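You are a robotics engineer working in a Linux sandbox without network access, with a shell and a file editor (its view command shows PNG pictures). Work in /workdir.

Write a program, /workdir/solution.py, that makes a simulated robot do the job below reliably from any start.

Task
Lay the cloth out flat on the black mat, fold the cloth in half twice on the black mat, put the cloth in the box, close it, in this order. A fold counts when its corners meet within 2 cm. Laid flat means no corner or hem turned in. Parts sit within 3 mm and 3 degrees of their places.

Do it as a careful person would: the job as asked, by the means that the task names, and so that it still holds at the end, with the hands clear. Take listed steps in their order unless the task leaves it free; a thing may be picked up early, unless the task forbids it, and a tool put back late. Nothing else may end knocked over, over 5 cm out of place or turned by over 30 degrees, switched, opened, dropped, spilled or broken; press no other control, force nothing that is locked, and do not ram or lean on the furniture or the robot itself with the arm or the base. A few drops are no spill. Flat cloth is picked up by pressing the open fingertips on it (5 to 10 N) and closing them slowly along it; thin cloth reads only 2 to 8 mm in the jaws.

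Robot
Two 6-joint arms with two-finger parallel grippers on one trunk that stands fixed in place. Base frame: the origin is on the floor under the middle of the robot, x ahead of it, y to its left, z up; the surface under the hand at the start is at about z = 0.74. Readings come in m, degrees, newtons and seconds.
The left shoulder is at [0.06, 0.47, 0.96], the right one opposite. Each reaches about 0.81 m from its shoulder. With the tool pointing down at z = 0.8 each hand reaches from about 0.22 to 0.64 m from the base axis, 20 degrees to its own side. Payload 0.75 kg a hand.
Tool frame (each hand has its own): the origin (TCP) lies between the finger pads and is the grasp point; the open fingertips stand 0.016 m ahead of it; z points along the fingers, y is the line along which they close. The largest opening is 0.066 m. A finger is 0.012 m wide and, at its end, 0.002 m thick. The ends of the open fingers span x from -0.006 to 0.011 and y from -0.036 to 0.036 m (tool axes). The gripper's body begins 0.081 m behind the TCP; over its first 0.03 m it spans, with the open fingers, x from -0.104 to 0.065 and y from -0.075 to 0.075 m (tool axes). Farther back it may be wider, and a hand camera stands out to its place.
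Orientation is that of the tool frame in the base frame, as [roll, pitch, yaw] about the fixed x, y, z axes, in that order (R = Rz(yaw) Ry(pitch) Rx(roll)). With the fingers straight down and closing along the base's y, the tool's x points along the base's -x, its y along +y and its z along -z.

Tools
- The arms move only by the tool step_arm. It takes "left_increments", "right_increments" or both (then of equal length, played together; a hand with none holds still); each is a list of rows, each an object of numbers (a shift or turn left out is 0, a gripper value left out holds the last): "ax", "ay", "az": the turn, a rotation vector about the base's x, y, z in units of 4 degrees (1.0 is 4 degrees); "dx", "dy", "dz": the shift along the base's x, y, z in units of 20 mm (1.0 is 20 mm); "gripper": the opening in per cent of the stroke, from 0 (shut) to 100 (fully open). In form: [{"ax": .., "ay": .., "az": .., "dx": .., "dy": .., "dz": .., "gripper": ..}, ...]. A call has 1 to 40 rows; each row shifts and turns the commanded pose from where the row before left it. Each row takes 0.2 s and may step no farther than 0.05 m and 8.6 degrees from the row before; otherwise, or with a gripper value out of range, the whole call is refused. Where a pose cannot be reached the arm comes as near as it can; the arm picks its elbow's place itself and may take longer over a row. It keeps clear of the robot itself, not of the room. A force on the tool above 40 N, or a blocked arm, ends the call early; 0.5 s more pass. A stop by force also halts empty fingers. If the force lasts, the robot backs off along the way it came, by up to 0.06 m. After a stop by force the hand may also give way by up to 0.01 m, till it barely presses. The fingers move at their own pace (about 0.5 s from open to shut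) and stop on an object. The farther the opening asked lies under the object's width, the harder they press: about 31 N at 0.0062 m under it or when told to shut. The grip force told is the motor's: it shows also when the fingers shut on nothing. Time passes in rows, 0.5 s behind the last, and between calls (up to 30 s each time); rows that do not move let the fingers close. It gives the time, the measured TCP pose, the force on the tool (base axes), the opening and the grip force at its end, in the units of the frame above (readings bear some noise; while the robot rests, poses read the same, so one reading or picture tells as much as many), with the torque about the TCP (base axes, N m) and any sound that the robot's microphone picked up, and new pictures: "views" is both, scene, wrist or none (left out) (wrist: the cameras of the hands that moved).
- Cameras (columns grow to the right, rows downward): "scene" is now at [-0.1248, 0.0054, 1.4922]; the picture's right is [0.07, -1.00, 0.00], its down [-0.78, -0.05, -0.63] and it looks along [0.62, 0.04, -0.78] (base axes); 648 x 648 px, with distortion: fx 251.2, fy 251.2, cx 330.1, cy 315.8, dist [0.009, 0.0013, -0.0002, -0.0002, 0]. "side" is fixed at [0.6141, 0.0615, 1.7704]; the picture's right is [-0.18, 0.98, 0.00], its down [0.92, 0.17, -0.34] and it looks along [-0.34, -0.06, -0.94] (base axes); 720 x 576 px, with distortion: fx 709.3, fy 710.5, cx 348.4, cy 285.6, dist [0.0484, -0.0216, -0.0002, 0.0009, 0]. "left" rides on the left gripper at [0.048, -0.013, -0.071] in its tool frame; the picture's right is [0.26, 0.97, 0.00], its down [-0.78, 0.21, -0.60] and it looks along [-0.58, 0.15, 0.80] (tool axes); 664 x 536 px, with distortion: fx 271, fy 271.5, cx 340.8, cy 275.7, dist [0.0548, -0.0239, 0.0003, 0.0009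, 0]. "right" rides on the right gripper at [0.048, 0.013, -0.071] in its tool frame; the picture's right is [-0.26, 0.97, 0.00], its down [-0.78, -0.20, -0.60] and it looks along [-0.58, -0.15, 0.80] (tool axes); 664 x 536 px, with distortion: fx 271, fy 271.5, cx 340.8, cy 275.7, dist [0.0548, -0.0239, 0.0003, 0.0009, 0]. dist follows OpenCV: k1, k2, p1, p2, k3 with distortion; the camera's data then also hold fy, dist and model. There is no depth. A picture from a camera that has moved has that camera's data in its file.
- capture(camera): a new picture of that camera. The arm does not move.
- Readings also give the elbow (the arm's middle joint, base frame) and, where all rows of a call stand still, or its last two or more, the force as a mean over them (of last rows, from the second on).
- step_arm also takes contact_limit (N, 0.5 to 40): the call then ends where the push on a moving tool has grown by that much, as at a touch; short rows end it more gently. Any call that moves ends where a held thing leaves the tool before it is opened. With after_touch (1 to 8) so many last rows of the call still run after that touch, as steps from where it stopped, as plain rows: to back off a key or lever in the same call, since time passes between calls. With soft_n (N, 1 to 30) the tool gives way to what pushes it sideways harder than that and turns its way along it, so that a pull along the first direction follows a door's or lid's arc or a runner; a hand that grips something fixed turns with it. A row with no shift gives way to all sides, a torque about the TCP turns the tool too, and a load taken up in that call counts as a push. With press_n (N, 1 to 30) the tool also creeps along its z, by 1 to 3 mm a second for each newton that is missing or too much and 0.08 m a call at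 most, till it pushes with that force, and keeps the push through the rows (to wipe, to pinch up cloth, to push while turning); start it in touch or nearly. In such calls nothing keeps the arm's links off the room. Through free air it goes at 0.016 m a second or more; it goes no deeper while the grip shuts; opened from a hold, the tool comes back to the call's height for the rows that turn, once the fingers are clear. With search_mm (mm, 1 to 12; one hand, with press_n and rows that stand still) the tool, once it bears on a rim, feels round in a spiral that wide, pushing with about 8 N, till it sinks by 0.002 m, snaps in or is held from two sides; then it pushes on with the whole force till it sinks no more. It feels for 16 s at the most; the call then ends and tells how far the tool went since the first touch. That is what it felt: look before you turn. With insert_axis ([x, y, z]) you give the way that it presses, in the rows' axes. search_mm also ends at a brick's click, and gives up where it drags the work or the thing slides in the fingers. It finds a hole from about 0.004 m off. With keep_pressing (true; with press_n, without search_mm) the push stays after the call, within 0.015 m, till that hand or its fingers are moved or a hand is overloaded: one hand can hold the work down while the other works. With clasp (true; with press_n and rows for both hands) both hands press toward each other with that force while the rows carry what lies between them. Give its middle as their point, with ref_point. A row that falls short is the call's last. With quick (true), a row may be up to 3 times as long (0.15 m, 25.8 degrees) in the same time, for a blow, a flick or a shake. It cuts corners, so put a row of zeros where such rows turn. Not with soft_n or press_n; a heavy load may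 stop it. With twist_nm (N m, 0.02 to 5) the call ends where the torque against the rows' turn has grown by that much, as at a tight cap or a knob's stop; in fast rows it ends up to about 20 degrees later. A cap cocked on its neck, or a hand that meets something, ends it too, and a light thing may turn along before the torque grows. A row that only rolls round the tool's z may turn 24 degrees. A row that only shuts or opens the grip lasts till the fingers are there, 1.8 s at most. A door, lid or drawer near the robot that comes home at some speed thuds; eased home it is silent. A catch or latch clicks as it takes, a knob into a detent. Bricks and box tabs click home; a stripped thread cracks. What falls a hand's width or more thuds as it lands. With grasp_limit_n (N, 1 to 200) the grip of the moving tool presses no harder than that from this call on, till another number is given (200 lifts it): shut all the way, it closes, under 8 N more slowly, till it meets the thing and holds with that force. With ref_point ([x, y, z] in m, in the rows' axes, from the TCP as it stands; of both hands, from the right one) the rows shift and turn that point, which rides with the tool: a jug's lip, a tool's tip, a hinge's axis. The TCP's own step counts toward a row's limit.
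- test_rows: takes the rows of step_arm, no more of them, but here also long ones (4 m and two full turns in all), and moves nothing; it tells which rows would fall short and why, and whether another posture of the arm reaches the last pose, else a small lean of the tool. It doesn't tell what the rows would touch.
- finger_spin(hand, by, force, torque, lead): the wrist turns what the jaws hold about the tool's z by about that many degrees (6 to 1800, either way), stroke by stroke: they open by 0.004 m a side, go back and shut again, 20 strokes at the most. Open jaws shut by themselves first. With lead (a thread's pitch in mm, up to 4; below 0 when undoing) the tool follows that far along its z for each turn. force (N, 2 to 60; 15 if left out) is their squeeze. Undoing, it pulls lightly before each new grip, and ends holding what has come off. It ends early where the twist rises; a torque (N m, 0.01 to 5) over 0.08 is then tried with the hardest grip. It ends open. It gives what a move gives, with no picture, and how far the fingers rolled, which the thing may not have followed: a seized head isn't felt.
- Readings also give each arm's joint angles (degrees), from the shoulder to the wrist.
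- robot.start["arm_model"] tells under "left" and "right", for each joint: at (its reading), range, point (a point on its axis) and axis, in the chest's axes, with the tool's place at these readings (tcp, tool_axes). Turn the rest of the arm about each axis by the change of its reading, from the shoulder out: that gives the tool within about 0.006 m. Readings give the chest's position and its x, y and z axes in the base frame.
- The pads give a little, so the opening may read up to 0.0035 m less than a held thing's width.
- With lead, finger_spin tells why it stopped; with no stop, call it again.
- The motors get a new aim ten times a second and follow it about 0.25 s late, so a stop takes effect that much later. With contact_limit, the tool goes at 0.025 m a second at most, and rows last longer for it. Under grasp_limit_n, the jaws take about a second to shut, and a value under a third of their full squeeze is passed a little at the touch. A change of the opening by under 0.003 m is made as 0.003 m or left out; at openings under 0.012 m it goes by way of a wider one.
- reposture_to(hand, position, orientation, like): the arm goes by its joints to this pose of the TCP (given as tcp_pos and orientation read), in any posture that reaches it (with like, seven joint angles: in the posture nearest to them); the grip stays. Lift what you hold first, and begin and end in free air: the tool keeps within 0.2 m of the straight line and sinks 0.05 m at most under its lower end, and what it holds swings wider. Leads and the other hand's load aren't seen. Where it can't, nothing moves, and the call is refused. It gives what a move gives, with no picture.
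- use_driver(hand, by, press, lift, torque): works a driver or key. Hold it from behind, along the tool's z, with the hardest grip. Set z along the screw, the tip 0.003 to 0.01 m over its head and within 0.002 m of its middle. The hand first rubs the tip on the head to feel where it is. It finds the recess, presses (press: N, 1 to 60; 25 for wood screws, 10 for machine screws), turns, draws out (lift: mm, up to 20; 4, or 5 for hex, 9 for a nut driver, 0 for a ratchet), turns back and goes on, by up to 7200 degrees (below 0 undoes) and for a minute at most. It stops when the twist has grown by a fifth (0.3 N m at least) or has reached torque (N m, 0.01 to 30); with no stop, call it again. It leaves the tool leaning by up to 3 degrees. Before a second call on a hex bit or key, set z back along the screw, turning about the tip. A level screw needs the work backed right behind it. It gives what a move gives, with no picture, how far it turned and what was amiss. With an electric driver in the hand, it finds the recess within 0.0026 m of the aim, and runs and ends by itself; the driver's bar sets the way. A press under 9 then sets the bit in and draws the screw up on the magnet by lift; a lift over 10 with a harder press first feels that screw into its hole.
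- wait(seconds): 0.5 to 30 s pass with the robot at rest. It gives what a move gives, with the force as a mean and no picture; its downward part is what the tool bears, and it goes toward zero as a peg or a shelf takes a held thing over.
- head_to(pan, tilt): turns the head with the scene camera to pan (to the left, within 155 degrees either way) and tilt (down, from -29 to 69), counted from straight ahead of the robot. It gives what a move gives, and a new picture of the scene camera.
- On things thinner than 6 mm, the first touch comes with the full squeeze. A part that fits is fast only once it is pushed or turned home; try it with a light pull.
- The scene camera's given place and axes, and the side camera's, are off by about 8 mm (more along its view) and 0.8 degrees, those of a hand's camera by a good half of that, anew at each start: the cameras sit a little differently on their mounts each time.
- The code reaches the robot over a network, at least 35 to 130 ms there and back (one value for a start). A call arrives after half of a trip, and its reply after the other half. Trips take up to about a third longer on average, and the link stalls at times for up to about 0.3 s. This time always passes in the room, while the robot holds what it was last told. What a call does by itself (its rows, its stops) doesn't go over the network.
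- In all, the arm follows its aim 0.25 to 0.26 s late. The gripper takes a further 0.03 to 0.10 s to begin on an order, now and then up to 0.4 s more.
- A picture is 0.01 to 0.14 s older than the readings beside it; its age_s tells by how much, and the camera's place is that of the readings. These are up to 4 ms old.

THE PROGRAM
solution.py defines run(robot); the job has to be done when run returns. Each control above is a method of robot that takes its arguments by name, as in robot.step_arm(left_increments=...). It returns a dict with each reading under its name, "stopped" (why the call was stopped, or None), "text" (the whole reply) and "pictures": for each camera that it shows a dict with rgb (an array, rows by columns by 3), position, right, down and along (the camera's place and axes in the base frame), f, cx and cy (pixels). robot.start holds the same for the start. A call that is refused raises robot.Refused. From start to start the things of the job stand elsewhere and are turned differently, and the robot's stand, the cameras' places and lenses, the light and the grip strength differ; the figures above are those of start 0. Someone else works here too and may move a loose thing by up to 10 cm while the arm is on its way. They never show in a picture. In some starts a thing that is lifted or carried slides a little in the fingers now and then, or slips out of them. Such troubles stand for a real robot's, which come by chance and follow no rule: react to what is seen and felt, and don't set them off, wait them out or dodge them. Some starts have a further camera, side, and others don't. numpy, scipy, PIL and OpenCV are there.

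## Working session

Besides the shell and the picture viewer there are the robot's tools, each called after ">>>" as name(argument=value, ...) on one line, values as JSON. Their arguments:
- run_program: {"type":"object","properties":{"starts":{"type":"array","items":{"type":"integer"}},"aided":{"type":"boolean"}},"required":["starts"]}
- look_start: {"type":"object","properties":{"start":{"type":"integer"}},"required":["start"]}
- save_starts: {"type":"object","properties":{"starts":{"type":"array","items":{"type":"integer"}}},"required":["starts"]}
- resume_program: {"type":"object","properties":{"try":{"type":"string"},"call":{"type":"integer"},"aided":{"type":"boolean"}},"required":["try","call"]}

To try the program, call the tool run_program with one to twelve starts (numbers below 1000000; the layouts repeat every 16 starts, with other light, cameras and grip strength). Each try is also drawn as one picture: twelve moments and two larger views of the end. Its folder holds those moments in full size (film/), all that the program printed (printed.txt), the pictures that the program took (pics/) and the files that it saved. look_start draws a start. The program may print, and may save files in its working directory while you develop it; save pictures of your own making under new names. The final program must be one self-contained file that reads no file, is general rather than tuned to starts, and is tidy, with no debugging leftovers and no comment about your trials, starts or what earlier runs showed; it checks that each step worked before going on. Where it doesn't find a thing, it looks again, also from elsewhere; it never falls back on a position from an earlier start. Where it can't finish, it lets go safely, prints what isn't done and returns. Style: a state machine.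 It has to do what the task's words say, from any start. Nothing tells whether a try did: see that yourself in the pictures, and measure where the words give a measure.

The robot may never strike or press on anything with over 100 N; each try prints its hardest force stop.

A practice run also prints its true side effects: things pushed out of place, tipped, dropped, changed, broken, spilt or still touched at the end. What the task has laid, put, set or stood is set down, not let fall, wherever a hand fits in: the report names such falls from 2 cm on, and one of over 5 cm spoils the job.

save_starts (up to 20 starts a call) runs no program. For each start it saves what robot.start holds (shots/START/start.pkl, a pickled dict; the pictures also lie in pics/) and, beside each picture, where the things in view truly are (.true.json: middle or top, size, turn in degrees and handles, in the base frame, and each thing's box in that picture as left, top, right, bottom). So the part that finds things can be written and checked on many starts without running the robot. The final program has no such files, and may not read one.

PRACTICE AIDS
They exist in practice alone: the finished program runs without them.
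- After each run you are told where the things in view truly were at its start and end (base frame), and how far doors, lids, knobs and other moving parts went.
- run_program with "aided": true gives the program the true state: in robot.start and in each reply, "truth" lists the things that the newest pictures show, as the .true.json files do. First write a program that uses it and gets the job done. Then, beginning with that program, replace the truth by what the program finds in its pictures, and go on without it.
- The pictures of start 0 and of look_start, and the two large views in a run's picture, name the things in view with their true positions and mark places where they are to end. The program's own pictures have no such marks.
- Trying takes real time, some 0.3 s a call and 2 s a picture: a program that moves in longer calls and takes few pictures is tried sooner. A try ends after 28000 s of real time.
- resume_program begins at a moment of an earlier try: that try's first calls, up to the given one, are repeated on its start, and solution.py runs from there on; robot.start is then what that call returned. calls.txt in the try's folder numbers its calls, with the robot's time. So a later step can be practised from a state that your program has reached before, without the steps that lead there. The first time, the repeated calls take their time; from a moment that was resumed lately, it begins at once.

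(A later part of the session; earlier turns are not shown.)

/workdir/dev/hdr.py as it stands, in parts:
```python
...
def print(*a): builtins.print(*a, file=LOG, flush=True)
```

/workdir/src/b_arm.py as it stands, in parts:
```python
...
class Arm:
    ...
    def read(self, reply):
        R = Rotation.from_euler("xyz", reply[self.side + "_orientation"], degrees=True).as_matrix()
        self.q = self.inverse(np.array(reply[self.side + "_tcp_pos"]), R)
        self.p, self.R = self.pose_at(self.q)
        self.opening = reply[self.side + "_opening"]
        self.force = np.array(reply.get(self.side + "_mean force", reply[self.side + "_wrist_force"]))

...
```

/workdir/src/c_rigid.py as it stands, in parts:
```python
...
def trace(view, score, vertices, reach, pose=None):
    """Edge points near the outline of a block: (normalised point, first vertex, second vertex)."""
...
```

View /workdir/view/m.png

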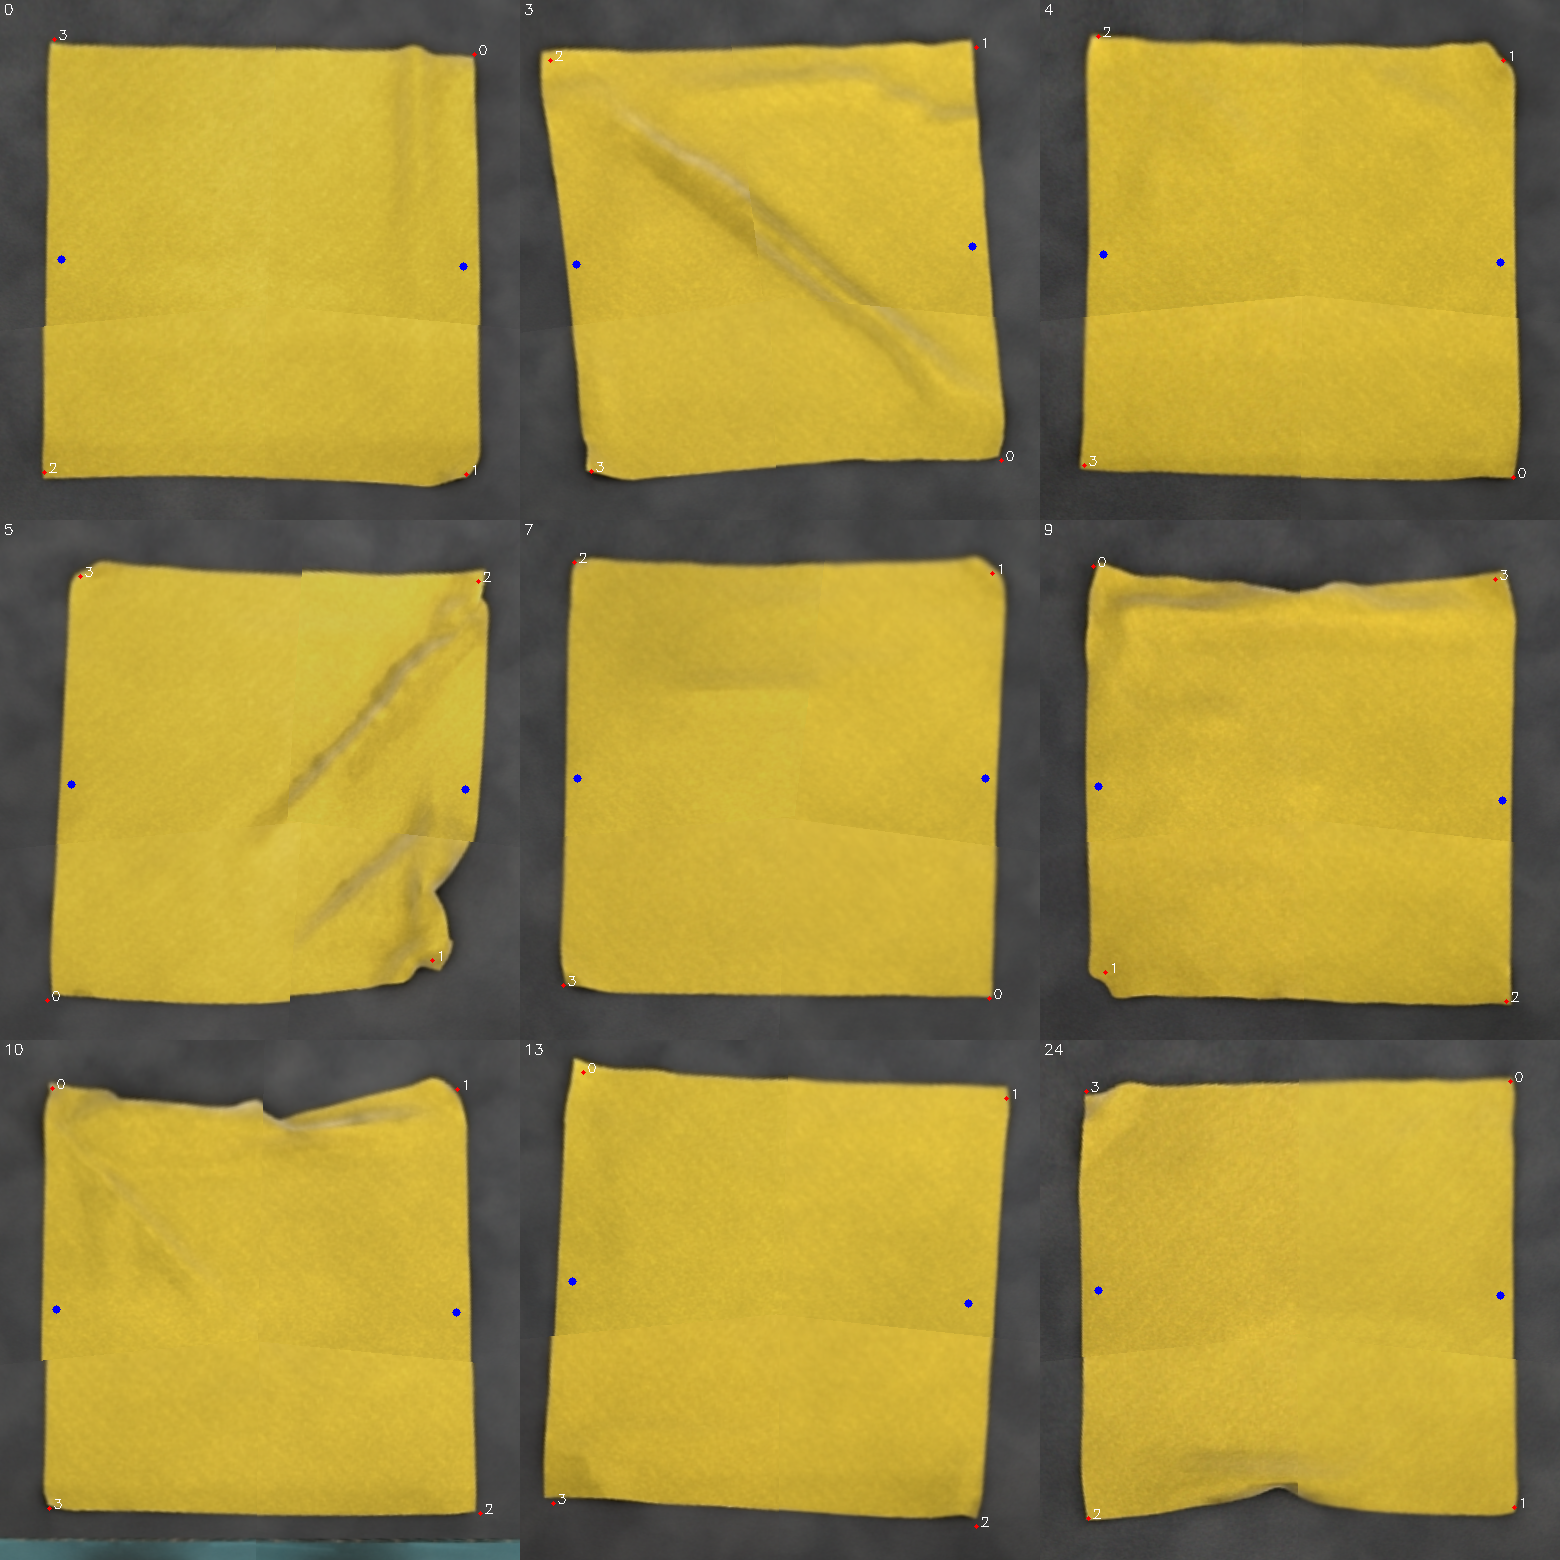

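```bash
cd /workdir && for s in 7 13 10; do echo == $s; grep "<once" runs/059_start$s/trace.txt | sed 's/<guard<cloth_part//; s/<guard//' | cut -c1-190; grep "fold1\|laid \[" runs/059_start$s/log.txt | cut -c1-260; done
```

```text
== 7
402.6 12 swing<approach<once l [0.46  0.096 0.861] o0.0562 f[ 1. -1.  2.] r [ 0.46  -0.197  0.862] o0.0559 f[-7. -4. -1.] 
404.0 4 follow<go<approach<once l [0.461 0.1   0.79 ] o0.0562 f[ 2. -2.  2.] r [ 0.46  -0.199  0.79 ] o0.0559 f[2. 2. 2.] 
406.5 4 follow<go<touch_down<gather<pinch<once l [0.459 0.1   0.74 ] o0.0562 f[-4.  2.  2.] r [ 0.46  -0.198  0.744] o0.0559 f[ 0. -1.  6.] 
407.4 2 touch_down<gather<pinch<once l [0.46  0.1   0.739] o0.0564 f[ 0.  1. 11.] r [ 0.46  -0.198  0.743] o0.0559 f[ 2.  0. 16.] 
408.8 4 rub<gather<pinch<once l [0.46  0.1   0.739] o0.0420 f[-4.  3.  5.] r [ 0.459 -0.197  0.743] o0.0408 f[ 0. -0.  5.] stopped in row 2 (right hand): the held thing left the tool; the co
410.3 2 rub<gather<pinch<once l [0.464 0.095 0.744] o0.0283 f[-2.  2. -0.] r [ 0.459 -0.198  0.744] o0.0264 f[-5. -3.  0.] 
412.5 4 rub<gather<pinch<once l [0.46  0.101 0.743] o0.0019 f[ 5. -5. -3.] r [ 0.46  -0.198  0.744] o0.0019 f[-1. -1.  0.] 
413.6 2 rub<gather<pinch<once l [0.463 0.099 0.748] o0.0019 f[-7.  6.  1.] r [ 0.46  -0.198  0.744] o0.0019 f[7. 4. 4.] 
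414.8 3 follow<keep_going<gather<pinch<once l [0.471 0.092 0.772] o0.0019 f[ 2. -2. -4.] r [ 0.462 -0.197  0.765] o0.0019 f[ 3.  2. -3.] 
423.5 40 follow<keep_going<carry<lay<once l [0.335 0.125 0.814] o0.0019 f[-5.  5.  1.] r [ 0.338 -0.161  0.815] o0.0019 f[-4. -4.  1.] 
426.3 11 follow<keep_going<carry<lay<once l [0.434 0.124 0.758] o0.0019 f[-6.  5.  1.] r [ 0.437 -0.16   0.758] o0.0022 f[-6. -5.  1.] 
428.3 4 let_go<lay<once l [0.435 0.125 0.758] o0.0401 f[-4.  4.  1.] r [ 0.438 -0.16   0.758] o0.0401 f[-4. -3.  2.] 
430.1 6 follow<keep_going<lift_off<let_go<lay<once l [0.434 0.125 0.854] o0.0401 f[-1.  0. -3.] r [ 0.437 -0.16   0.855] o0.0401 f[-1. -0. -3.] 
TRUTH laid [0.0019, 0.0022] t=426 open 0.49 top 0.774 sides [311, 21, 305, 36] max 315 [[0.295, -0.174, 0.741], [0.313, -0.179, 0.75], [0.279, 0.124, 0.744], [0.313, 0.136, 0.741]]
TRUTH look 11 fold1 t=438 open 0.5 top 0.76 sides [311, 21, 305, 36] max 315 [[0.295, -0.174, 0.741], [0.313, -0.179, 0.75], [0.279, 0.124, 0.744], [0.313, 0.136, 0.741]]
== 13
345.0 12 swing<approach<once l [0.419 0.155 0.859] o0.0562 f[-1.  1.  1.] r [ 0.403 -0.134  0.862] o0.0562 f[1. 0. 2.] 
346.7 4 follow<go<approach<once l [0.42  0.155 0.792] o0.0562 f[ 0. -1.  1.] r [ 0.404 -0.137  0.789] o0.0562 f[1. 1. 2.] 
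349.2 4 follow<go<touch_down<gather<pinch<once l [0.42  0.154 0.745] o0.0559 f[-2.  3. 10.] r [ 0.404 -0.134  0.743] o0.0562 f[-6. -6.  4.] 
350.3 2 touch_down<gather<pinch<once l [0.42  0.155 0.745] o0.0559 f[ 4. -2. 18.] r [ 0.404 -0.134  0.742] o0.0562 f[-7. -7. 15.] 
352.6 4 rub<gather<pinch<once l [0.421 0.154 0.745] o0.0274 f[ 2. -0. 15.] r [ 0.404 -0.135  0.742] o0.0270 f[5. 4. 7.] stopped in row 4 (left hand): the held thing left the tool; the comman
353.6 2 rub<gather<pinch<once l [0.421 0.154 0.746] o0.0281 f[-2.  3. -1.] r [ 0.405 -0.134  0.744] o0.0278 f[-4. -3. -0.] 
356.1 4 rub<gather<pinch<once l [0.42  0.153 0.748] o0.0022 f[ 6. -6. -1.] r [ 0.403 -0.135  0.742] o0.0022 f[3. 4. 4.] 
357.1 2 rub<gather<pinch<once l [0.419 0.154 0.748] o0.0022 f[ 5. -6.  1.] r [ 0.403 -0.135  0.742] o0.0022 f[2. 4. 3.] 
358.3 3 follow<keep_going<gather<pinch<once l [0.428 0.146 0.768] o0.0022 f[-0. -0. -4.] r [ 0.406 -0.133  0.754] o0.0022 f[ 1.  1. -4.] 
367.0 40 follow<keep_going<carry<lay<once l [0.355 0.12  0.8  ] o0.0022 f[-4.  5.  1.] r [ 0.358 -0.16   0.797] o0.0022 f[-5. -4.  1.] 
369.4 9 follow<keep_going<carry<lay<once l [0.434 0.119 0.76 ] o0.0022 f[-6.  5.  2.] r [ 0.435 -0.159  0.757] o0.0022 f[-6. -4.  2.] 
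371.1 4 let_go<lay<once l [0.435 0.119 0.76 ] o0.0403 f[-5.  5.  1.] r [ 0.436 -0.159  0.757] o0.0403 f[-6. -4.  1.] 
372.9 6 follow<keep_going<lift_off<let_go<lay<once l [0.433 0.12  0.854] o0.0403 f[-1.  0. -3.] r [ 0.435 -0.16   0.852] o0.0403 f[ 0.  1. -4.] 
TRUTH laid [0.0022, 0.0022] t=369 open 0.49 top 0.771 sides [7, 314, 5, 312] max 316 [[0.292, 0.131, 0.741], [0.296, -0.183, 0.741], [0.291, -0.185, 0.742], [0.286, 0.127, 0.742]]
TRUTH look 8 fold1 t=381 open 0.51 top 0.755 sides [7, 314, 5, 312] max 316 [[0.292, 0.131, 0.741], [0.296, -0.183, 0.741], [0.291, -0.185, 0.742], [0.286, 0.127, 0.742]]
== 10
357.7 11 swing<approach<once l [0.408 0.133 0.862] o0.0559 f[ 1. -1.  2.] r [ 0.4   -0.156  0.863] o0.0561 f[1. 2. 3.] 
359.0 4 follow<go<approach<once l [0.403 0.132 0.789] o0.0559 f[ 2. -1.  4.] r [ 0.401 -0.159  0.79 ] o0.0561 f[1. 0. 3.] 
362.6 4 follow<go<touch_down<gather<pinch<once l [0.403 0.133 0.742] o0.0559 f[ 0. -1.  2.] r [ 0.399 -0.157  0.742] o0.0561 f[0. 0. 2.] 
363.6 2 touch_down<gather<pinch<once l [0.402 0.135 0.738] o0.0559 f[ 5. -4.  9.] r [ 0.4   -0.157  0.742] o0.0559 f[ 3.  1. 16.] 
364.6 2 touch_down<gather<pinch<once l [0.402 0.135 0.737] o0.0559 f[ 4. -5. 16.] r [ 0.4   -0.157  0.742] o0.0559 f[ 2.  0. 18.] 
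366.3 4 rub<gather<pinch<once l [0.402 0.134 0.737] o0.0420 f[-1. -1.  7.] r [ 0.397 -0.157  0.742] o0.0416 f[0. 1. 7.] stopped in row 2 (right hand): the held thing left the tool; the comma
367.7 2 rub<gather<pinch<once l [0.403 0.134 0.738] o0.0262 f[-2.  4.  2.] r [ 0.398 -0.158  0.744] o0.0264 f[ 5.  6. -3.] 
372.3 4 rub<gather<pinch<once l [0.405 0.133 0.739] o0.0022 f[-1.  1.  1.] r [ 0.401 -0.157  0.745] o0.0020 f[-1. -1.  1.] 
373.3 2 rub<gather<pinch<once l [0.405 0.132 0.739] o0.0022 f[-2.  1.  0.] r [ 0.399 -0.159  0.745] o0.0020 f[ 5.  6. -2.] 
374.4 3 follow<keep_going<gather<pinch<once l [0.406 0.132 0.762] o0.0022 f[ 0.  0. -4.] r [ 0.404 -0.154  0.765] o0.0020 f[-1. -1. -3.] 
383.1 40 follow<keep_going<carry<lay<once l [0.396 0.117 0.781] o0.0022 f[-5.  6.  1.] r [ 0.393 -0.162  0.776] o0.0020 f[-5. -4.  0.] 
384.9 6 follow<keep_going<carry<lay<once l [0.435 0.118 0.761] o0.0022 f[-6.  5.  1.] r [ 0.433 -0.162  0.757] o0.0022 f[-6. -5.  1.] 
386.9 4 let_go<lay<once l [0.436 0.119 0.761] o0.0403 f[-5.  4.  1.] r [ 0.433 -0.162  0.756] o0.0400 f[-4. -3.  2.] 
388.7 6 follow<keep_going<lift_off<let_go<lay<once l [0.435 0.12  0.856] o0.0403 f[-0.  1. -4.] r [ 0.433 -0.163  0.855] o0.0400 f[-1. -1. -2.] 
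TRUTH laid [0.0022, 0.0022] t=385 open 0.5 top 0.779 sides [24, 308, 22, 313] max 321 [[0.294, 0.138, 0.746], [0.289, -0.17, 0.751], [0.305, -0.183, 0.743], [0.315, 0.13, 0.753]]
TRUTH look 9 fold1 t=396 open 0.51 top 0.758 sides [24, 309, 22, 313] max 321 [[0.293, 0.138, 0.746], [0.288, -0.171, 0.751], [0.305, -0.183, 0.743], [0.314, 0.13, 0.753]]
TRUTH laid [0.0018, 0.0022] t=454 open 0.26 top 0.776 sides [55, 45, 26, 37] max 70 [[0.274, 0.053, 0.746], [0.316, 0.038, 0.746], [0.337, 0.023, 0.741], [0.328, 0.057, 0.754]]
```

```bash
cd /workdir && python3 - <<'P'
import glob,re,numpy as np
pat=re.compile(r'([lr]) \[([^\]]*)\] o([\d.]+) f\[([^\]]*)\]')
rows=[]
for f in sorted(glob.glob('runs/059_*/trace.txt')):
    L=open(f).read().split('\n'); i=0
    while i<len(L):
        if 'touch_down<gather' in L[i] and 'follow' not in L[i] and i+1<len(L) and ' rub<' in L[i+1]:
            seq=[L[i]]; j=i+1
            while ' rub<' in L[j]: seq.append(L[j]); j+=1
            for side in 'lr':
                out=[]
                for l in seq+[L[j]]:
                    for m in pat.finditer(l):
                        if m.group(1)==side: out.append('%2.0f/%3.0f/%2.0f%s'%(float(m.group(3))*1000,float(m.group(2).split()[2])*1000-740,float(m.group(4).split()[2]),'!'+('L' if '(left' in l else 'R') if 'left the tool' in l else '  '))
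                if out: rows.append((('!' in ''.join(out)),f[9:16],side,' '.join(out), pat.findall(L[j])))
            i=j
        i+=1
for stop in (False,True):
    print('--- stop',stop)
    for r in [r for r in rows if r[0]==stop][:34]: print(r[1],r[2],r[3])
P
```

```text
--- stop False
start0/ l 43/  4/11   22/  3/ 6    5/  3/ 9    5/  3/10    2/ 14/-4  
start0/ r 44/  1/15   22/  2/ 9    2/  2/ 6    2/  2/ 6    2/ 14/-3  
start0/ l 44/  4/15   22/  4/14    4/  4/ 6    3/  4/14    3/ 15/-4  
start0/ r 43/  2/14   22/  2/13    0/  3/ 3    0/  2/14    0/ 18/-3  
start0/ l 51/  4/14   25/  3/ 6    2/  3/ 7    2/  3/14    2/  9/-1  
start1/ l 40/  6/14   20/  6/12    3/  6/13    3/  6/12    3/ 14/-4  
start1/ r 40/  4/19   21/  4/ 7    6/  4/ 6    6/  4/12    2/ 12/-4  
start1/ l 40/  5/15   21/  5/10    0/  4/ 5    0/  4/12    0/ 16/-4  
start1/ r 40/  3/14   21/  3/ 8    2/  4/ 4    2/  4/12    2/ 17/-4  
start1/ l 39/  5/19   21/  5/10    0/  4/ 7    0/  4/20    0/ 14/-4  
start1/ r 40/  3/14   20/  3/ 8    2/  4/ 3    2/  3/13    2/ 19/-4  
start10 l 40/  0/11   21/ -1/10    2/ -1/ 6    2/ -1/15    2/ 14/-4  
start10 r 40/  2/ 6   18/  2/ 3    5/  2/ 8    5/  2/ 9    2/ 20/-2  
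start10 l 40/ -2/17   20/ -2/11    1/ -2/ 3    1/ -2/12    1/ 18/-5  
start10 r 40/  2/19   21/  2/12    0/  2/ 3    0/  2/11    0/ 20/-4  
start10 l 52/  0/17   25/  0/12    2/  0/ 7    2/  0/15    2/  2/-3  
start10 r 52/  2/12   25/  2/ 8    7/  3/12    7/  2/13    2/ 13/-3  
start10 l 66/ -1/15   33/ -1/13    2/ -1/ 5    2/ -1/11    2/  8/-4  
start12 l 40/  1/16   21/  1/ 6    0/  1/ 8    0/  1/14    0/ 10/-3  
start12 r 40/  6/ 9   21/  6/11    1/  6/11    1/  6/14    1/ 22/-5  
start12 l 40/  0/14   20/  1/ 9    2/  1/ 3    2/  0/11    2/ 19/-3  
start12 r 40/  8/ 9   20/  8/12    6/  7/12    7/  7/14    2/ 14/-4  
start13 l 40/  8/12   20/  8/ 6    3/  8/14    3/  8/ 8    2/ 14/-4  
start13 r 40/  3/17   20/  3/10    2/  3/ 6    2/  3/12    2/ 13/-4  
start24 l 40/  4/10   20/  3/11    2/  3/ 4    2/  3/11    2/ 15/-3  
start24 r 40/ 10/11   20/ 10/ 6    5/ 10/16    5/ 10/ 7    1/ 16/-4  
start24 l 40/  7/18   19/  7/11    2/  8/ 8    2/  8/15    2/ 16/-4  
start24 r 40/  3/13   20/  3/ 9    1/  3/14    1/  3/17    1/ 14/-4  
start24 l 36/  4/16   17/  4/15    4/  4/14    4/  4/19    0/  4/-4  
start3/ l 44/  9/ 9   22/  9/ 5    2/  8/12    2/  8/12    2/ 19/-5  
start3/ r 44/  3/12   21/  3/ 4    2/  3/ 4    2/  3/11    2/ 17/-3  
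start3/ l 55/  3/14   27/  4/10    2/  4/10    2/  4/ 3    2/ 15/-4  
start3/ r 56/  2/10   28/  2/ 2    7/  2/11    6/  2/ 5    2/ 13/-3  
start4/ l 40/  4/14   20/  5/ 9    2/  4/17    2/  4/15    2/ 12/-4  
--- stop True
start0/ l 43/  3/23   20/  3/10!R 24/  3/ 3    2/  4/-2    2/  6/ 2    2/ 27/-4  
start0/ r 44/  5/12   20/  5/17!R 23/  5/ 2    0/  7/-2    0/  6/-4    0/ 43/-4  
start0/ l 44/  3/14   22/  4/ 9   12/  4/ 2!R  3/  4/ 1    3/  5/-4    3/ 27/-5  
start0/ r 44/  5/14   20/  5/11   11/  5/ 3!R  0/  4/-4    0/  3/-4    0/ 35/-4  
start0/ l 43/  4/23   20/  4/13    6/  4/ 4!R  1/  4/14    1/  4/16    1/ 19/-4  
start0/ r 44/  5/10   22/  4/11    5/  4/10!R  2/  6/ 0    2/  5/-3    2/ 34/-3  
start0/ l 44/  5/16   22/  5/10   11/  6/ 3!L  2/  7/ 2    2/  6/ 2    2/ 38/-3  
start0/ r 44/  1/10   22/  1/10   14/  1/ 3!L  2/  1/ 4    3/  1/ 9    2/ 20/-4  
start0/ l 56/  3/18   42/  3/ 4!R 28/  3/ 2    2/  4/ 4    2/  3/10    2/ 13/-5  
start0/ r 56/  2/16   42/  2/ 6!R 28/  2/ 3    2/  2/ 1    2/  2/ 1    2/ 23/-4  
start0/ l 52/  4/19   24/  4/18!L 24/  4/ 0    0/  9/ 1    0/  6/-2    0/ 15/-2  
start0/ r 52/  3/16   25/  3/18!R 27/  4/ 2    2/  6/-1    2/  6/-2    2/ 34/-4  
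start0/ l 66/  3/12   32/  3/19   18/  3/ 3!L  6/  4/ 4    4/  4/ 1    4/ 24/-4  
start1/ l 40/ 10/16   20/ 10/11    5/ 11/15!L  1/ 12/ 1    1/ 11/-3    1/ 40/-4  
start1/ r 40/  6/17   21/  6/11    5/  6/15!L  0/  5/-2    0/  6/-2    0/ 36/-3  
start1/ l 40/ 11/13   21/ 11/11    8/ 11/ 3!R  2/ 11/ 6    2/ 14/ 2    2/ 45/-4  
start1/ r 40/  6/ 8   19/  5/12   10/  6/ 2!R  2/  9/ 1    2/  6/-2    2/ 35/-4  
start1/ l 40/  8/11   20/  8/ 9   10/  8/ 6!R  0/ 15/ 1    0/  7/-2    0/ 39/-4  
start1/ r 40/  3/15   21/  3/ 9   13/  3/ 5!R  2/  4/-2    2/  4/-3    2/ 29/-3  
start10 l 39/ -2/17   20/ -2/11    7/  0/ 6!R  7/  0/12    7/  1/ 7    2/ 20/-3  
start10 r 41/  3/12   20/  3/ 9    6/  3/10!R  0/  6/ 0    0/  6/-1    0/ 32/-3  
start10 l 40/  0/20   21/  0/19    9/ -8/-1!R  2/  2/-4    2/  2/-3    2/ 33/-4  
start10 r 40/  5/15   21/  5/19   10/  5/ 2!R  2/  5/ 6    2/  6/-4    2/ 45/-4  
start10 l 56/ -3/16   42/ -3/ 7!R 26/ -2/ 2    2/ -1/ 1    2/ -1/ 0    2/ 22/-4  
start10 r 56/  2/18   42/  2/ 7!R 26/  4/-3    2/  5/ 1    2/  5/-2    2/ 25/-3  
start12 l 40/  2/14   18/  2/ 7    2/  2/ 6    2/  2/ 5    2/ 12/ 0!R
start12 r 40/  6/ 9   20/  6/12    2/  6/13    2/  5/15    0/ 17/ 0!R
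start12 l 40/  1/ 7   21/  1/ 1    5/  1/ 3!R  0/  1/ 8    0/  1/10    0/ 21/-3  
start12 r 39/  2/16   19/  2/ 8    6/  2/15!R  2/  3/-2    2/  2/-3    2/ 40/-2  
start12 l 40/  6/ 9   18/  6/ 4    2/  6/ 6!R  2/  7/ 4    2/  6/ 4    2/ 27/-3  
start12 r 40/  2/16   21/  2/13    6/  2/12!R  0/  2/-2    0/  9/ 1    0/ 37/-2  
start12 l 40/  7/18   20/  7/14    5/  7/ 7!L  2/  7/ 1    3/  8/ 0    2/ 32/-4  
start12 r 40/  2/12   21/  2/ 9    8/  2/15!L  3/  4/-1    3/  4/ 0    2/ 31/-3  
start13 l 40/  5/14   20/  5/ 6!R 20/  7/-1    2/  5/ 4    2/  5/ 9    2/ 19/-4  
```

```bash
cd /workdir && for n in 023 027 032 037 038 040 041 051; do d=$(ls -d runs/${n}_*); echo "== $n $(ls $d/shot*.png | wc -l)"; grep "TRUTH" $d/log.txt | sed 's/t=[0-9]* //; s/top [0-9.]* //' | tail -4 | cut -c1-190; done; python3 - <<'P'
import glob,cv2,numpy as np
I=[]
for n in ('023','027','032','037','038','051'):
    F=sorted(glob.glob('runs/%s_*/shot*.png'%n))[-6:]
    R=[cv2.resize(cv2.imread(f),(300,300)) for f in F]; cv2.putText(R[0],n,(3,295),0,0.7,(255,255,255),2)
    I.append(np.hstack(R+[np.zeros((300,300,3),np.uint8)]*(6-len(R))))
cv2.imwrite('view/m.png',np.vstack(I))
P
```

```text
== 023 5
TRUTH up open 0.13 [[0.316, -0.154, 0.806], [0.315, -0.123, 0.814], [0.345, -0.179, 0.784], [0.346, -0.16, 0.773]] sides [0.045, 0.032, 0.07, 0.022]
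TRUTH hang open 0.12 [[0.499, 0.033, 0.83], [0.512, 0.038, 0.851], [0.484, -0.006, 0.778], [0.512, 0.009, 0.781]] sides [0.056, 0.025, 0.09, 0.032]
TRUTH low open 0.26 [[0.444, 0.036, 0.741], [0.43, 0.038, 0.741], [0.443, 0.001, 0.741], [0.456, 0.001, 0.747]] sides [0.037, 0.014, 0.039, 0.014]
TRUTH fold2 open 0.27 [[0.444, 0.036, 0.741], [0.43, 0.038, 0.741], [0.443, 0.001, 0.741], [0.456, 0.001, 0.747]] sides [0.037, 0.014, 0.039, 0.014]
== 027 8
TRUTH fold2 open 0.26 [[0.447, 0.039, 0.741], [0.44, 0.036, 0.744], [0.408, 0.036, 0.743], [0.41, 0.034, 0.744]] sides [0.037, 0.008, 0.032, 0.003] max 0.039
TRUTH hang 0.0031 open 0.1 [[0.371, -0.007, 0.863], [0.372, 0.001, 0.88], [0.337, -0.004, 0.875], [0.355, 0.014, 0.88]] sides [0.031, 0.019, 0.036, 0.026] max 0.036
TRUTH over open 0.1 [[0.534, 0.322, 0.797], [0.546, 0.324, 0.815], [0.49, 0.338, 0.812], [0.51, 0.341, 0.817]] sides [0.037, 0.022, 0.058, 0.021] max 0.058
TRUTH box open 0.24 [[0.542, 0.24, 0.745], [0.537, 0.23, 0.749], [0.448, 0.342, 0.751], [0.472, 0.324, 0.762]] sides [0.111, 0.012, 0.143, 0.032] max 0.143
== 032 9
TRUTH hang open 0.07 [[0.314, -0.075, 1.063], [0.322, -0.064, 1.061], [0.271, -0.103, 0.779], [0.305, -0.069, 0.752]] sides [0.311, 0.014, 0.289, 0.055] max 0.311
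TRUTH half open 0.31 [[0.457, -0.165, 0.879], [0.465, -0.153, 0.877], [0.313, -0.121, 0.741], [0.312, -0.063, 0.741]] sides [0.225, 0.015, 0.206, 0.058] max 0.225
TRUTH over open 0.24 [[0.342, -0.104, 0.773], [0.351, -0.093, 0.771], [0.314, -0.121, 0.741], [0.312, -0.061, 0.741]] sides [0.061, 0.014, 0.055, 0.06] max 0.061
TRUTH fold2 open 0.24 [[0.311, -0.074, 0.748], [0.326, -0.069, 0.755], [0.299, -0.113, 0.741], [0.31, -0.057, 0.741]] sides [0.018, 0.017, 0.053, 0.057] max 0.057
== 037 8
TRUTH above open 0.24 [[0.315, -0.224, 0.795], [0.312, -0.208, 0.797], [0.29, -0.24, 0.744], [0.294, -0.246, 0.741]] sides [0.062, 0.016, 0.066, 0.008] max 0.07
TRUTH over open 0.24 [[0.316, -0.228, 0.778], [0.31, -0.212, 0.778], [0.291, -0.24, 0.751], [0.294, -0.246, 0.741]] sides [0.047, 0.017, 0.043, 0.012] max 0.053
TRUTH open open 0.25 [[0.318, -0.237, 0.764], [0.305, -0.22, 0.775], [0.29, -0.24, 0.745], [0.294, -0.246, 0.741]] sides [0.034, 0.024, 0.039, 0.008] max 0.044
TRUTH fold2 open 0.25 [[0.313, -0.244, 0.752], [0.315, -0.255, 0.774], [0.29, -0.24, 0.744], [0.294, -0.246, 0.741]] sides [0.022, 0.025, 0.042, 0.008] max 0.042
== 038 5
TRUTH fold1 open 0.5 [[0.303, 0.069, 0.741], [0.298, 0.065, 0.741], [0.293, -0.25, 0.742], [0.294, -0.246, 0.741]] sides [0.315, 0.006, 0.315, 0.004] max 0.319
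TRUTH fold2 [0.0024, 0.0019] open 0.11 [[0.501, 0.045, 0.845], [0.51, 0.038, 0.853], [0.49, 0.061, 0.816], [0.495, 0.05, 0.808]] sides [0.038, 0.014, 0.048, 0.014] max 0.049
TRUTH fold2 [0.0024, 0.0019] open 0.25 [[0.432, 0.032, 0.743], [0.426, 0.02, 0.747], [0.404, 0.051, 0.745], [0.43, 0.042, 0.743]] sides [0.01, 0.014, 0.038, 0.028] max 0.038
TRUTH fold2 open 0.27 [[0.432, 0.032, 0.743], [0.427, 0.02, 0.746], [0.404, 0.051, 0.744], [0.431, 0.042, 0.742]] sides [0.01, 0.013, 0.039, 0.029] max 0.039
== 040 6
TRUTH tamp2 open 0.25 [[0.412, 0.047, 0.745], [0.413, 0.035, 0.755], [0.4, 0.047, 0.756], [0.416, 0.043, 0.742]] sides [0.006, 0.016, 0.018, 0.022] max 0.022
TRUTH squeezed 0.0062 open 0.23 [[0.407, 0.042, 0.768], [0.407, 0.037, 0.768], [0.404, 0.038, 0.753], [0.41, 0.043, 0.751]] sides [0.017, 0.005, 0.015, 0.008] max 0.018
TRUTH squeeze open 0.24 [[0.407, 0.055, 0.751], [0.409, 0.049, 0.76], [0.402, 0.048, 0.752], [0.412, 0.047, 0.746]] sides [0.011, 0.011, 0.011, 0.012] max 0.014
TRUTH end open 0.24 [[0.407, 0.055, 0.751], [0.409, 0.049, 0.76], [0.402, 0.048, 0.752], [0.412, 0.047, 0.746]] sides [0.011, 0.011, 0.011, 0.012] max 0.014
== 041 5
TRUTH hang 0.0031 open 0.11 [[0.346, -0.028, 1.07], [0.346, -0.033, 1.078], [0.346, -0.038, 1.058], [0.35, -0.039, 1.053]] sides [0.021, 0.009, 0.021, 0.006] max 0.026
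TRUTH over open 0.11 [[0.399, 0.211, 0.983], [0.395, 0.205, 0.989], [0.394, 0.208, 0.969], [0.396, 0.207, 0.963]] sides [0.021, 0.009, 0.02, 0.006] max 0.026
TRUTH down open 0.18 [[0.544, 0.269, 0.78], [0.54, 0.263, 0.786], [0.539, 0.266, 0.766], [0.542, 0.265, 0.76]] sides [0.02, 0.009, 0.02, 0.007] max 0.026
TRUTH stowed open 0.2 [[0.544, 0.266, 0.745], [0.544, 0.267, 0.758], [0.536, 0.268, 0.746], [0.546, 0.253, 0.745]] sides [0.013, 0.013, 0.014, 0.018] max 0.019
== 051 12
TRUTH fold2 [0.0017, 0.0019] open 0.24 [[0.287, 0.069, 0.741], [0.286, 0.065, 0.744], [0.286, 0.053, 0.741], [0.273, 0.058, 0.745]] sides [0.018, 0.005, 0.012, 0.014] max 0.018
TRUTH fold2 [0.0017, 0.0019] open 0.25 [[0.28, 0.004, 0.741], [0.283, -0.004, 0.745], [0.3, 0.017, 0.743], [0.271, -0.001, 0.742]] sides [0.01, 0.009, 0.027, 0.034] max 0.034
TRUTH fold2 open 0.25 [[0.282, 0.0, 0.741], [0.286, -0.009, 0.745], [0.302, 0.014, 0.744], [0.273, -0.004, 0.742]] sides [0.01, 0.011, 0.028, 0.034] max 0.034
TRUTH T open 0.25 [[0.282, 0.0, 0.741], [0.286, -0.009, 0.745], [0.302, 0.014, 0.744], [0.273, -0.004, 0.742]] sides [0.01, 0.011, 0.028, 0.034] max 0.034
```

View /workdir/view/m.png

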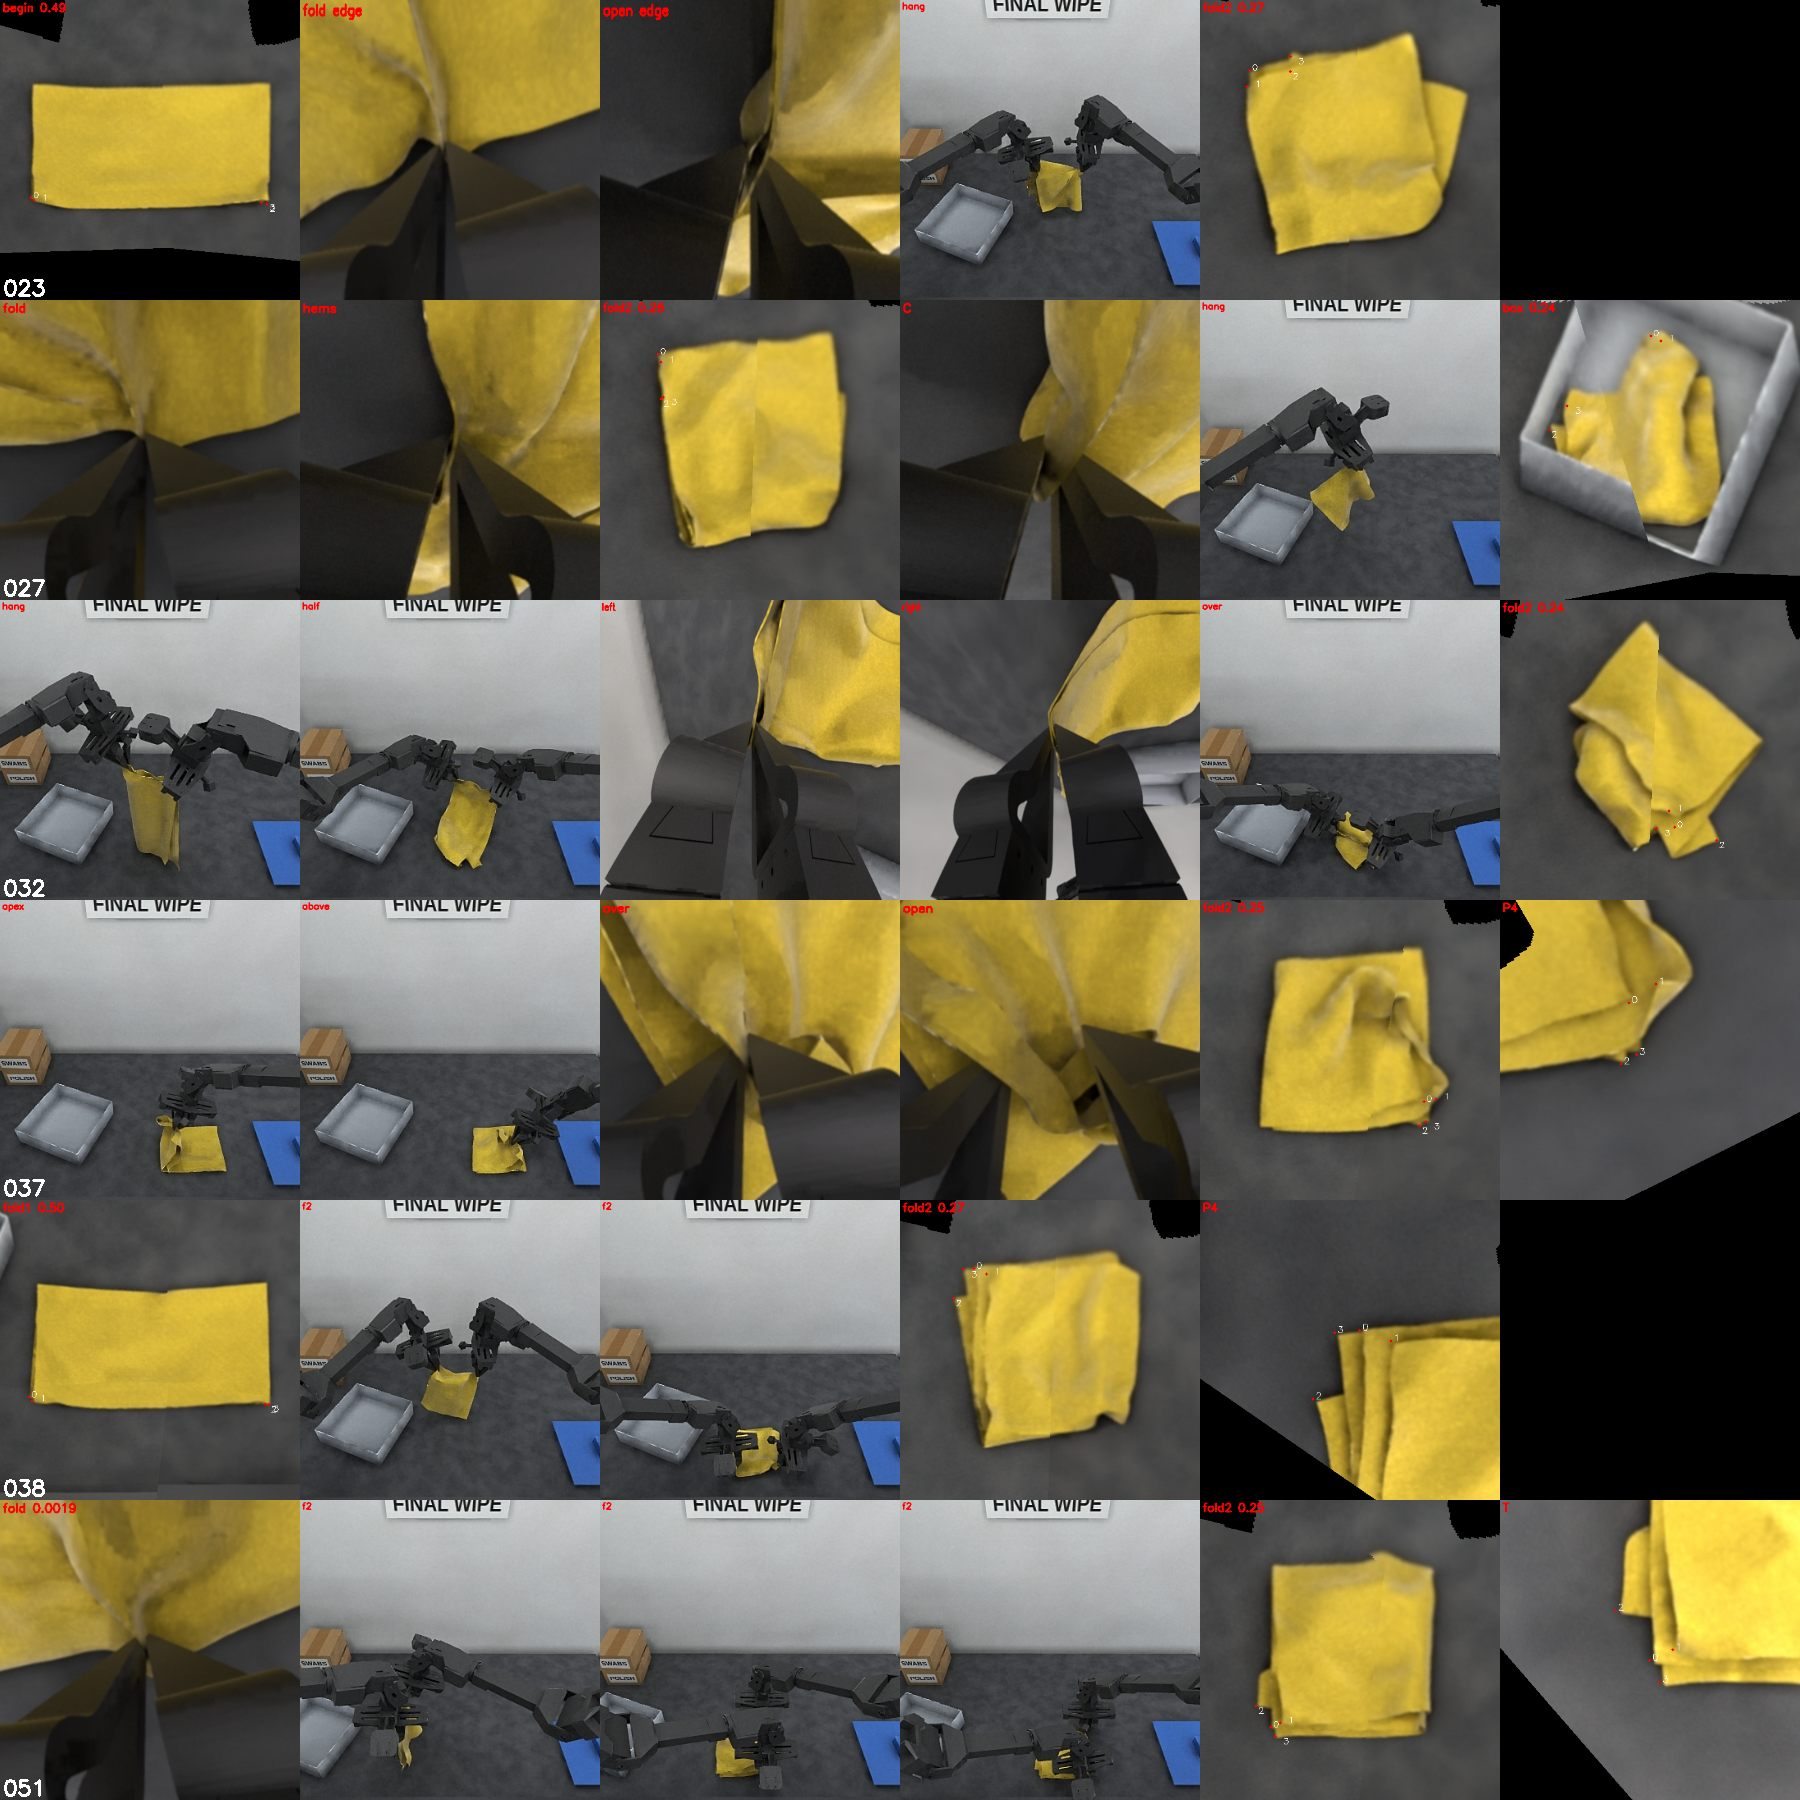

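```bash
cd /workdir && head -c 600 runs/059_start13/calls.txt; echo; grep -n "35[0-9]\.[0-9]" runs/059_start13/calls.txt | cut -c1-260; grep -h "left the tool" runs/059*/trace.txt | sed 's/.*stopped in/stopped in/; s/row [0-9]*/row N/' | sort | uniq -c;  grep -h "fell\|reach\|short" runs/059*/trace.txt | cut -c1-420 | head
```

```text
1 1.2 s head_to
2 3.9 s step_arm
3 3.9 s capture
4 4.4 s capture
5 4.7 s capture
6 6.7 s step_arm
7 6.8 s capture
8 6.9 s capture
9 9.7 s step_arm
10 9.8 s capture
11 9.9 s capture
12 11.9 s step_arm
13 12.0 s capture
14 12.1 s capture
15 14.7 s step_arm
16 14.8 s capture
17 14.9 s capture
18 17.3 s step_arm
19 17.4 s capture
20 17.5 s capture
21 20.5 s step_arm
22 20.6 s capture
23 20.6 s capture
24 23.7 s step_arm
25 27.9 s step_arm
26 28.0 s capture
27 30.4 s step_arm
28 30.5 s capture
29 34.1 s step_arm
30 34.2 s capture
31 38.4 s step_arm
32 42.8 s step_arm
33 42.9 s capture
34 45.3 s ste
246:246 350.3 s step_arm
247:247 352.6 s step_arm
248:248 353.6 s step_arm
249:249 356.1 s step_arm
250:250 357.1 s step_arm
251:251 358.3 s step_arm
     26 stopped in row N (left hand): the held thing left the tool; the commanded pose is now the measured one
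     25 stopped in row N (right hand): the held thing left the tool; the commanded pose is now the measured one
400.4 4 follow<go<twice<guard<cloth_part l [0.274 0.009 0.83 ] o0.0359 f[-2.  2.  1.] row 1 (row 1: the arm would meet the other arm; short by 0.004 m and 0.0 degrees)
363.6 4 follow<go<twice<guard<cloth_part l [0.275 0.003 0.825] o0.0518 f[-3.  7.  1.] row 2 (row 2: the arm would meet the other arm; short by 0.02 m and 0.0 degrees)
455.1 4 follow<go<twice<guard<cloth_part l [0.267 0.005 0.822] o0.0360 f[-2.  7.  1.] row 2 (row 2: the arm would meet the other arm; short by 0.018 m and 0.0 degrees)
456.4 4 let_go<guard<cloth_part l [0.267 0.004 0.822] o0.0120 f[-3.  7.  2.] r [ 0.433 -0.023  0.744] o0.0120 f[-8. -8.  7.] row 1 (row 1: the arm would meet the other arm; short by 0.008 m and 1.0 degrees)
```

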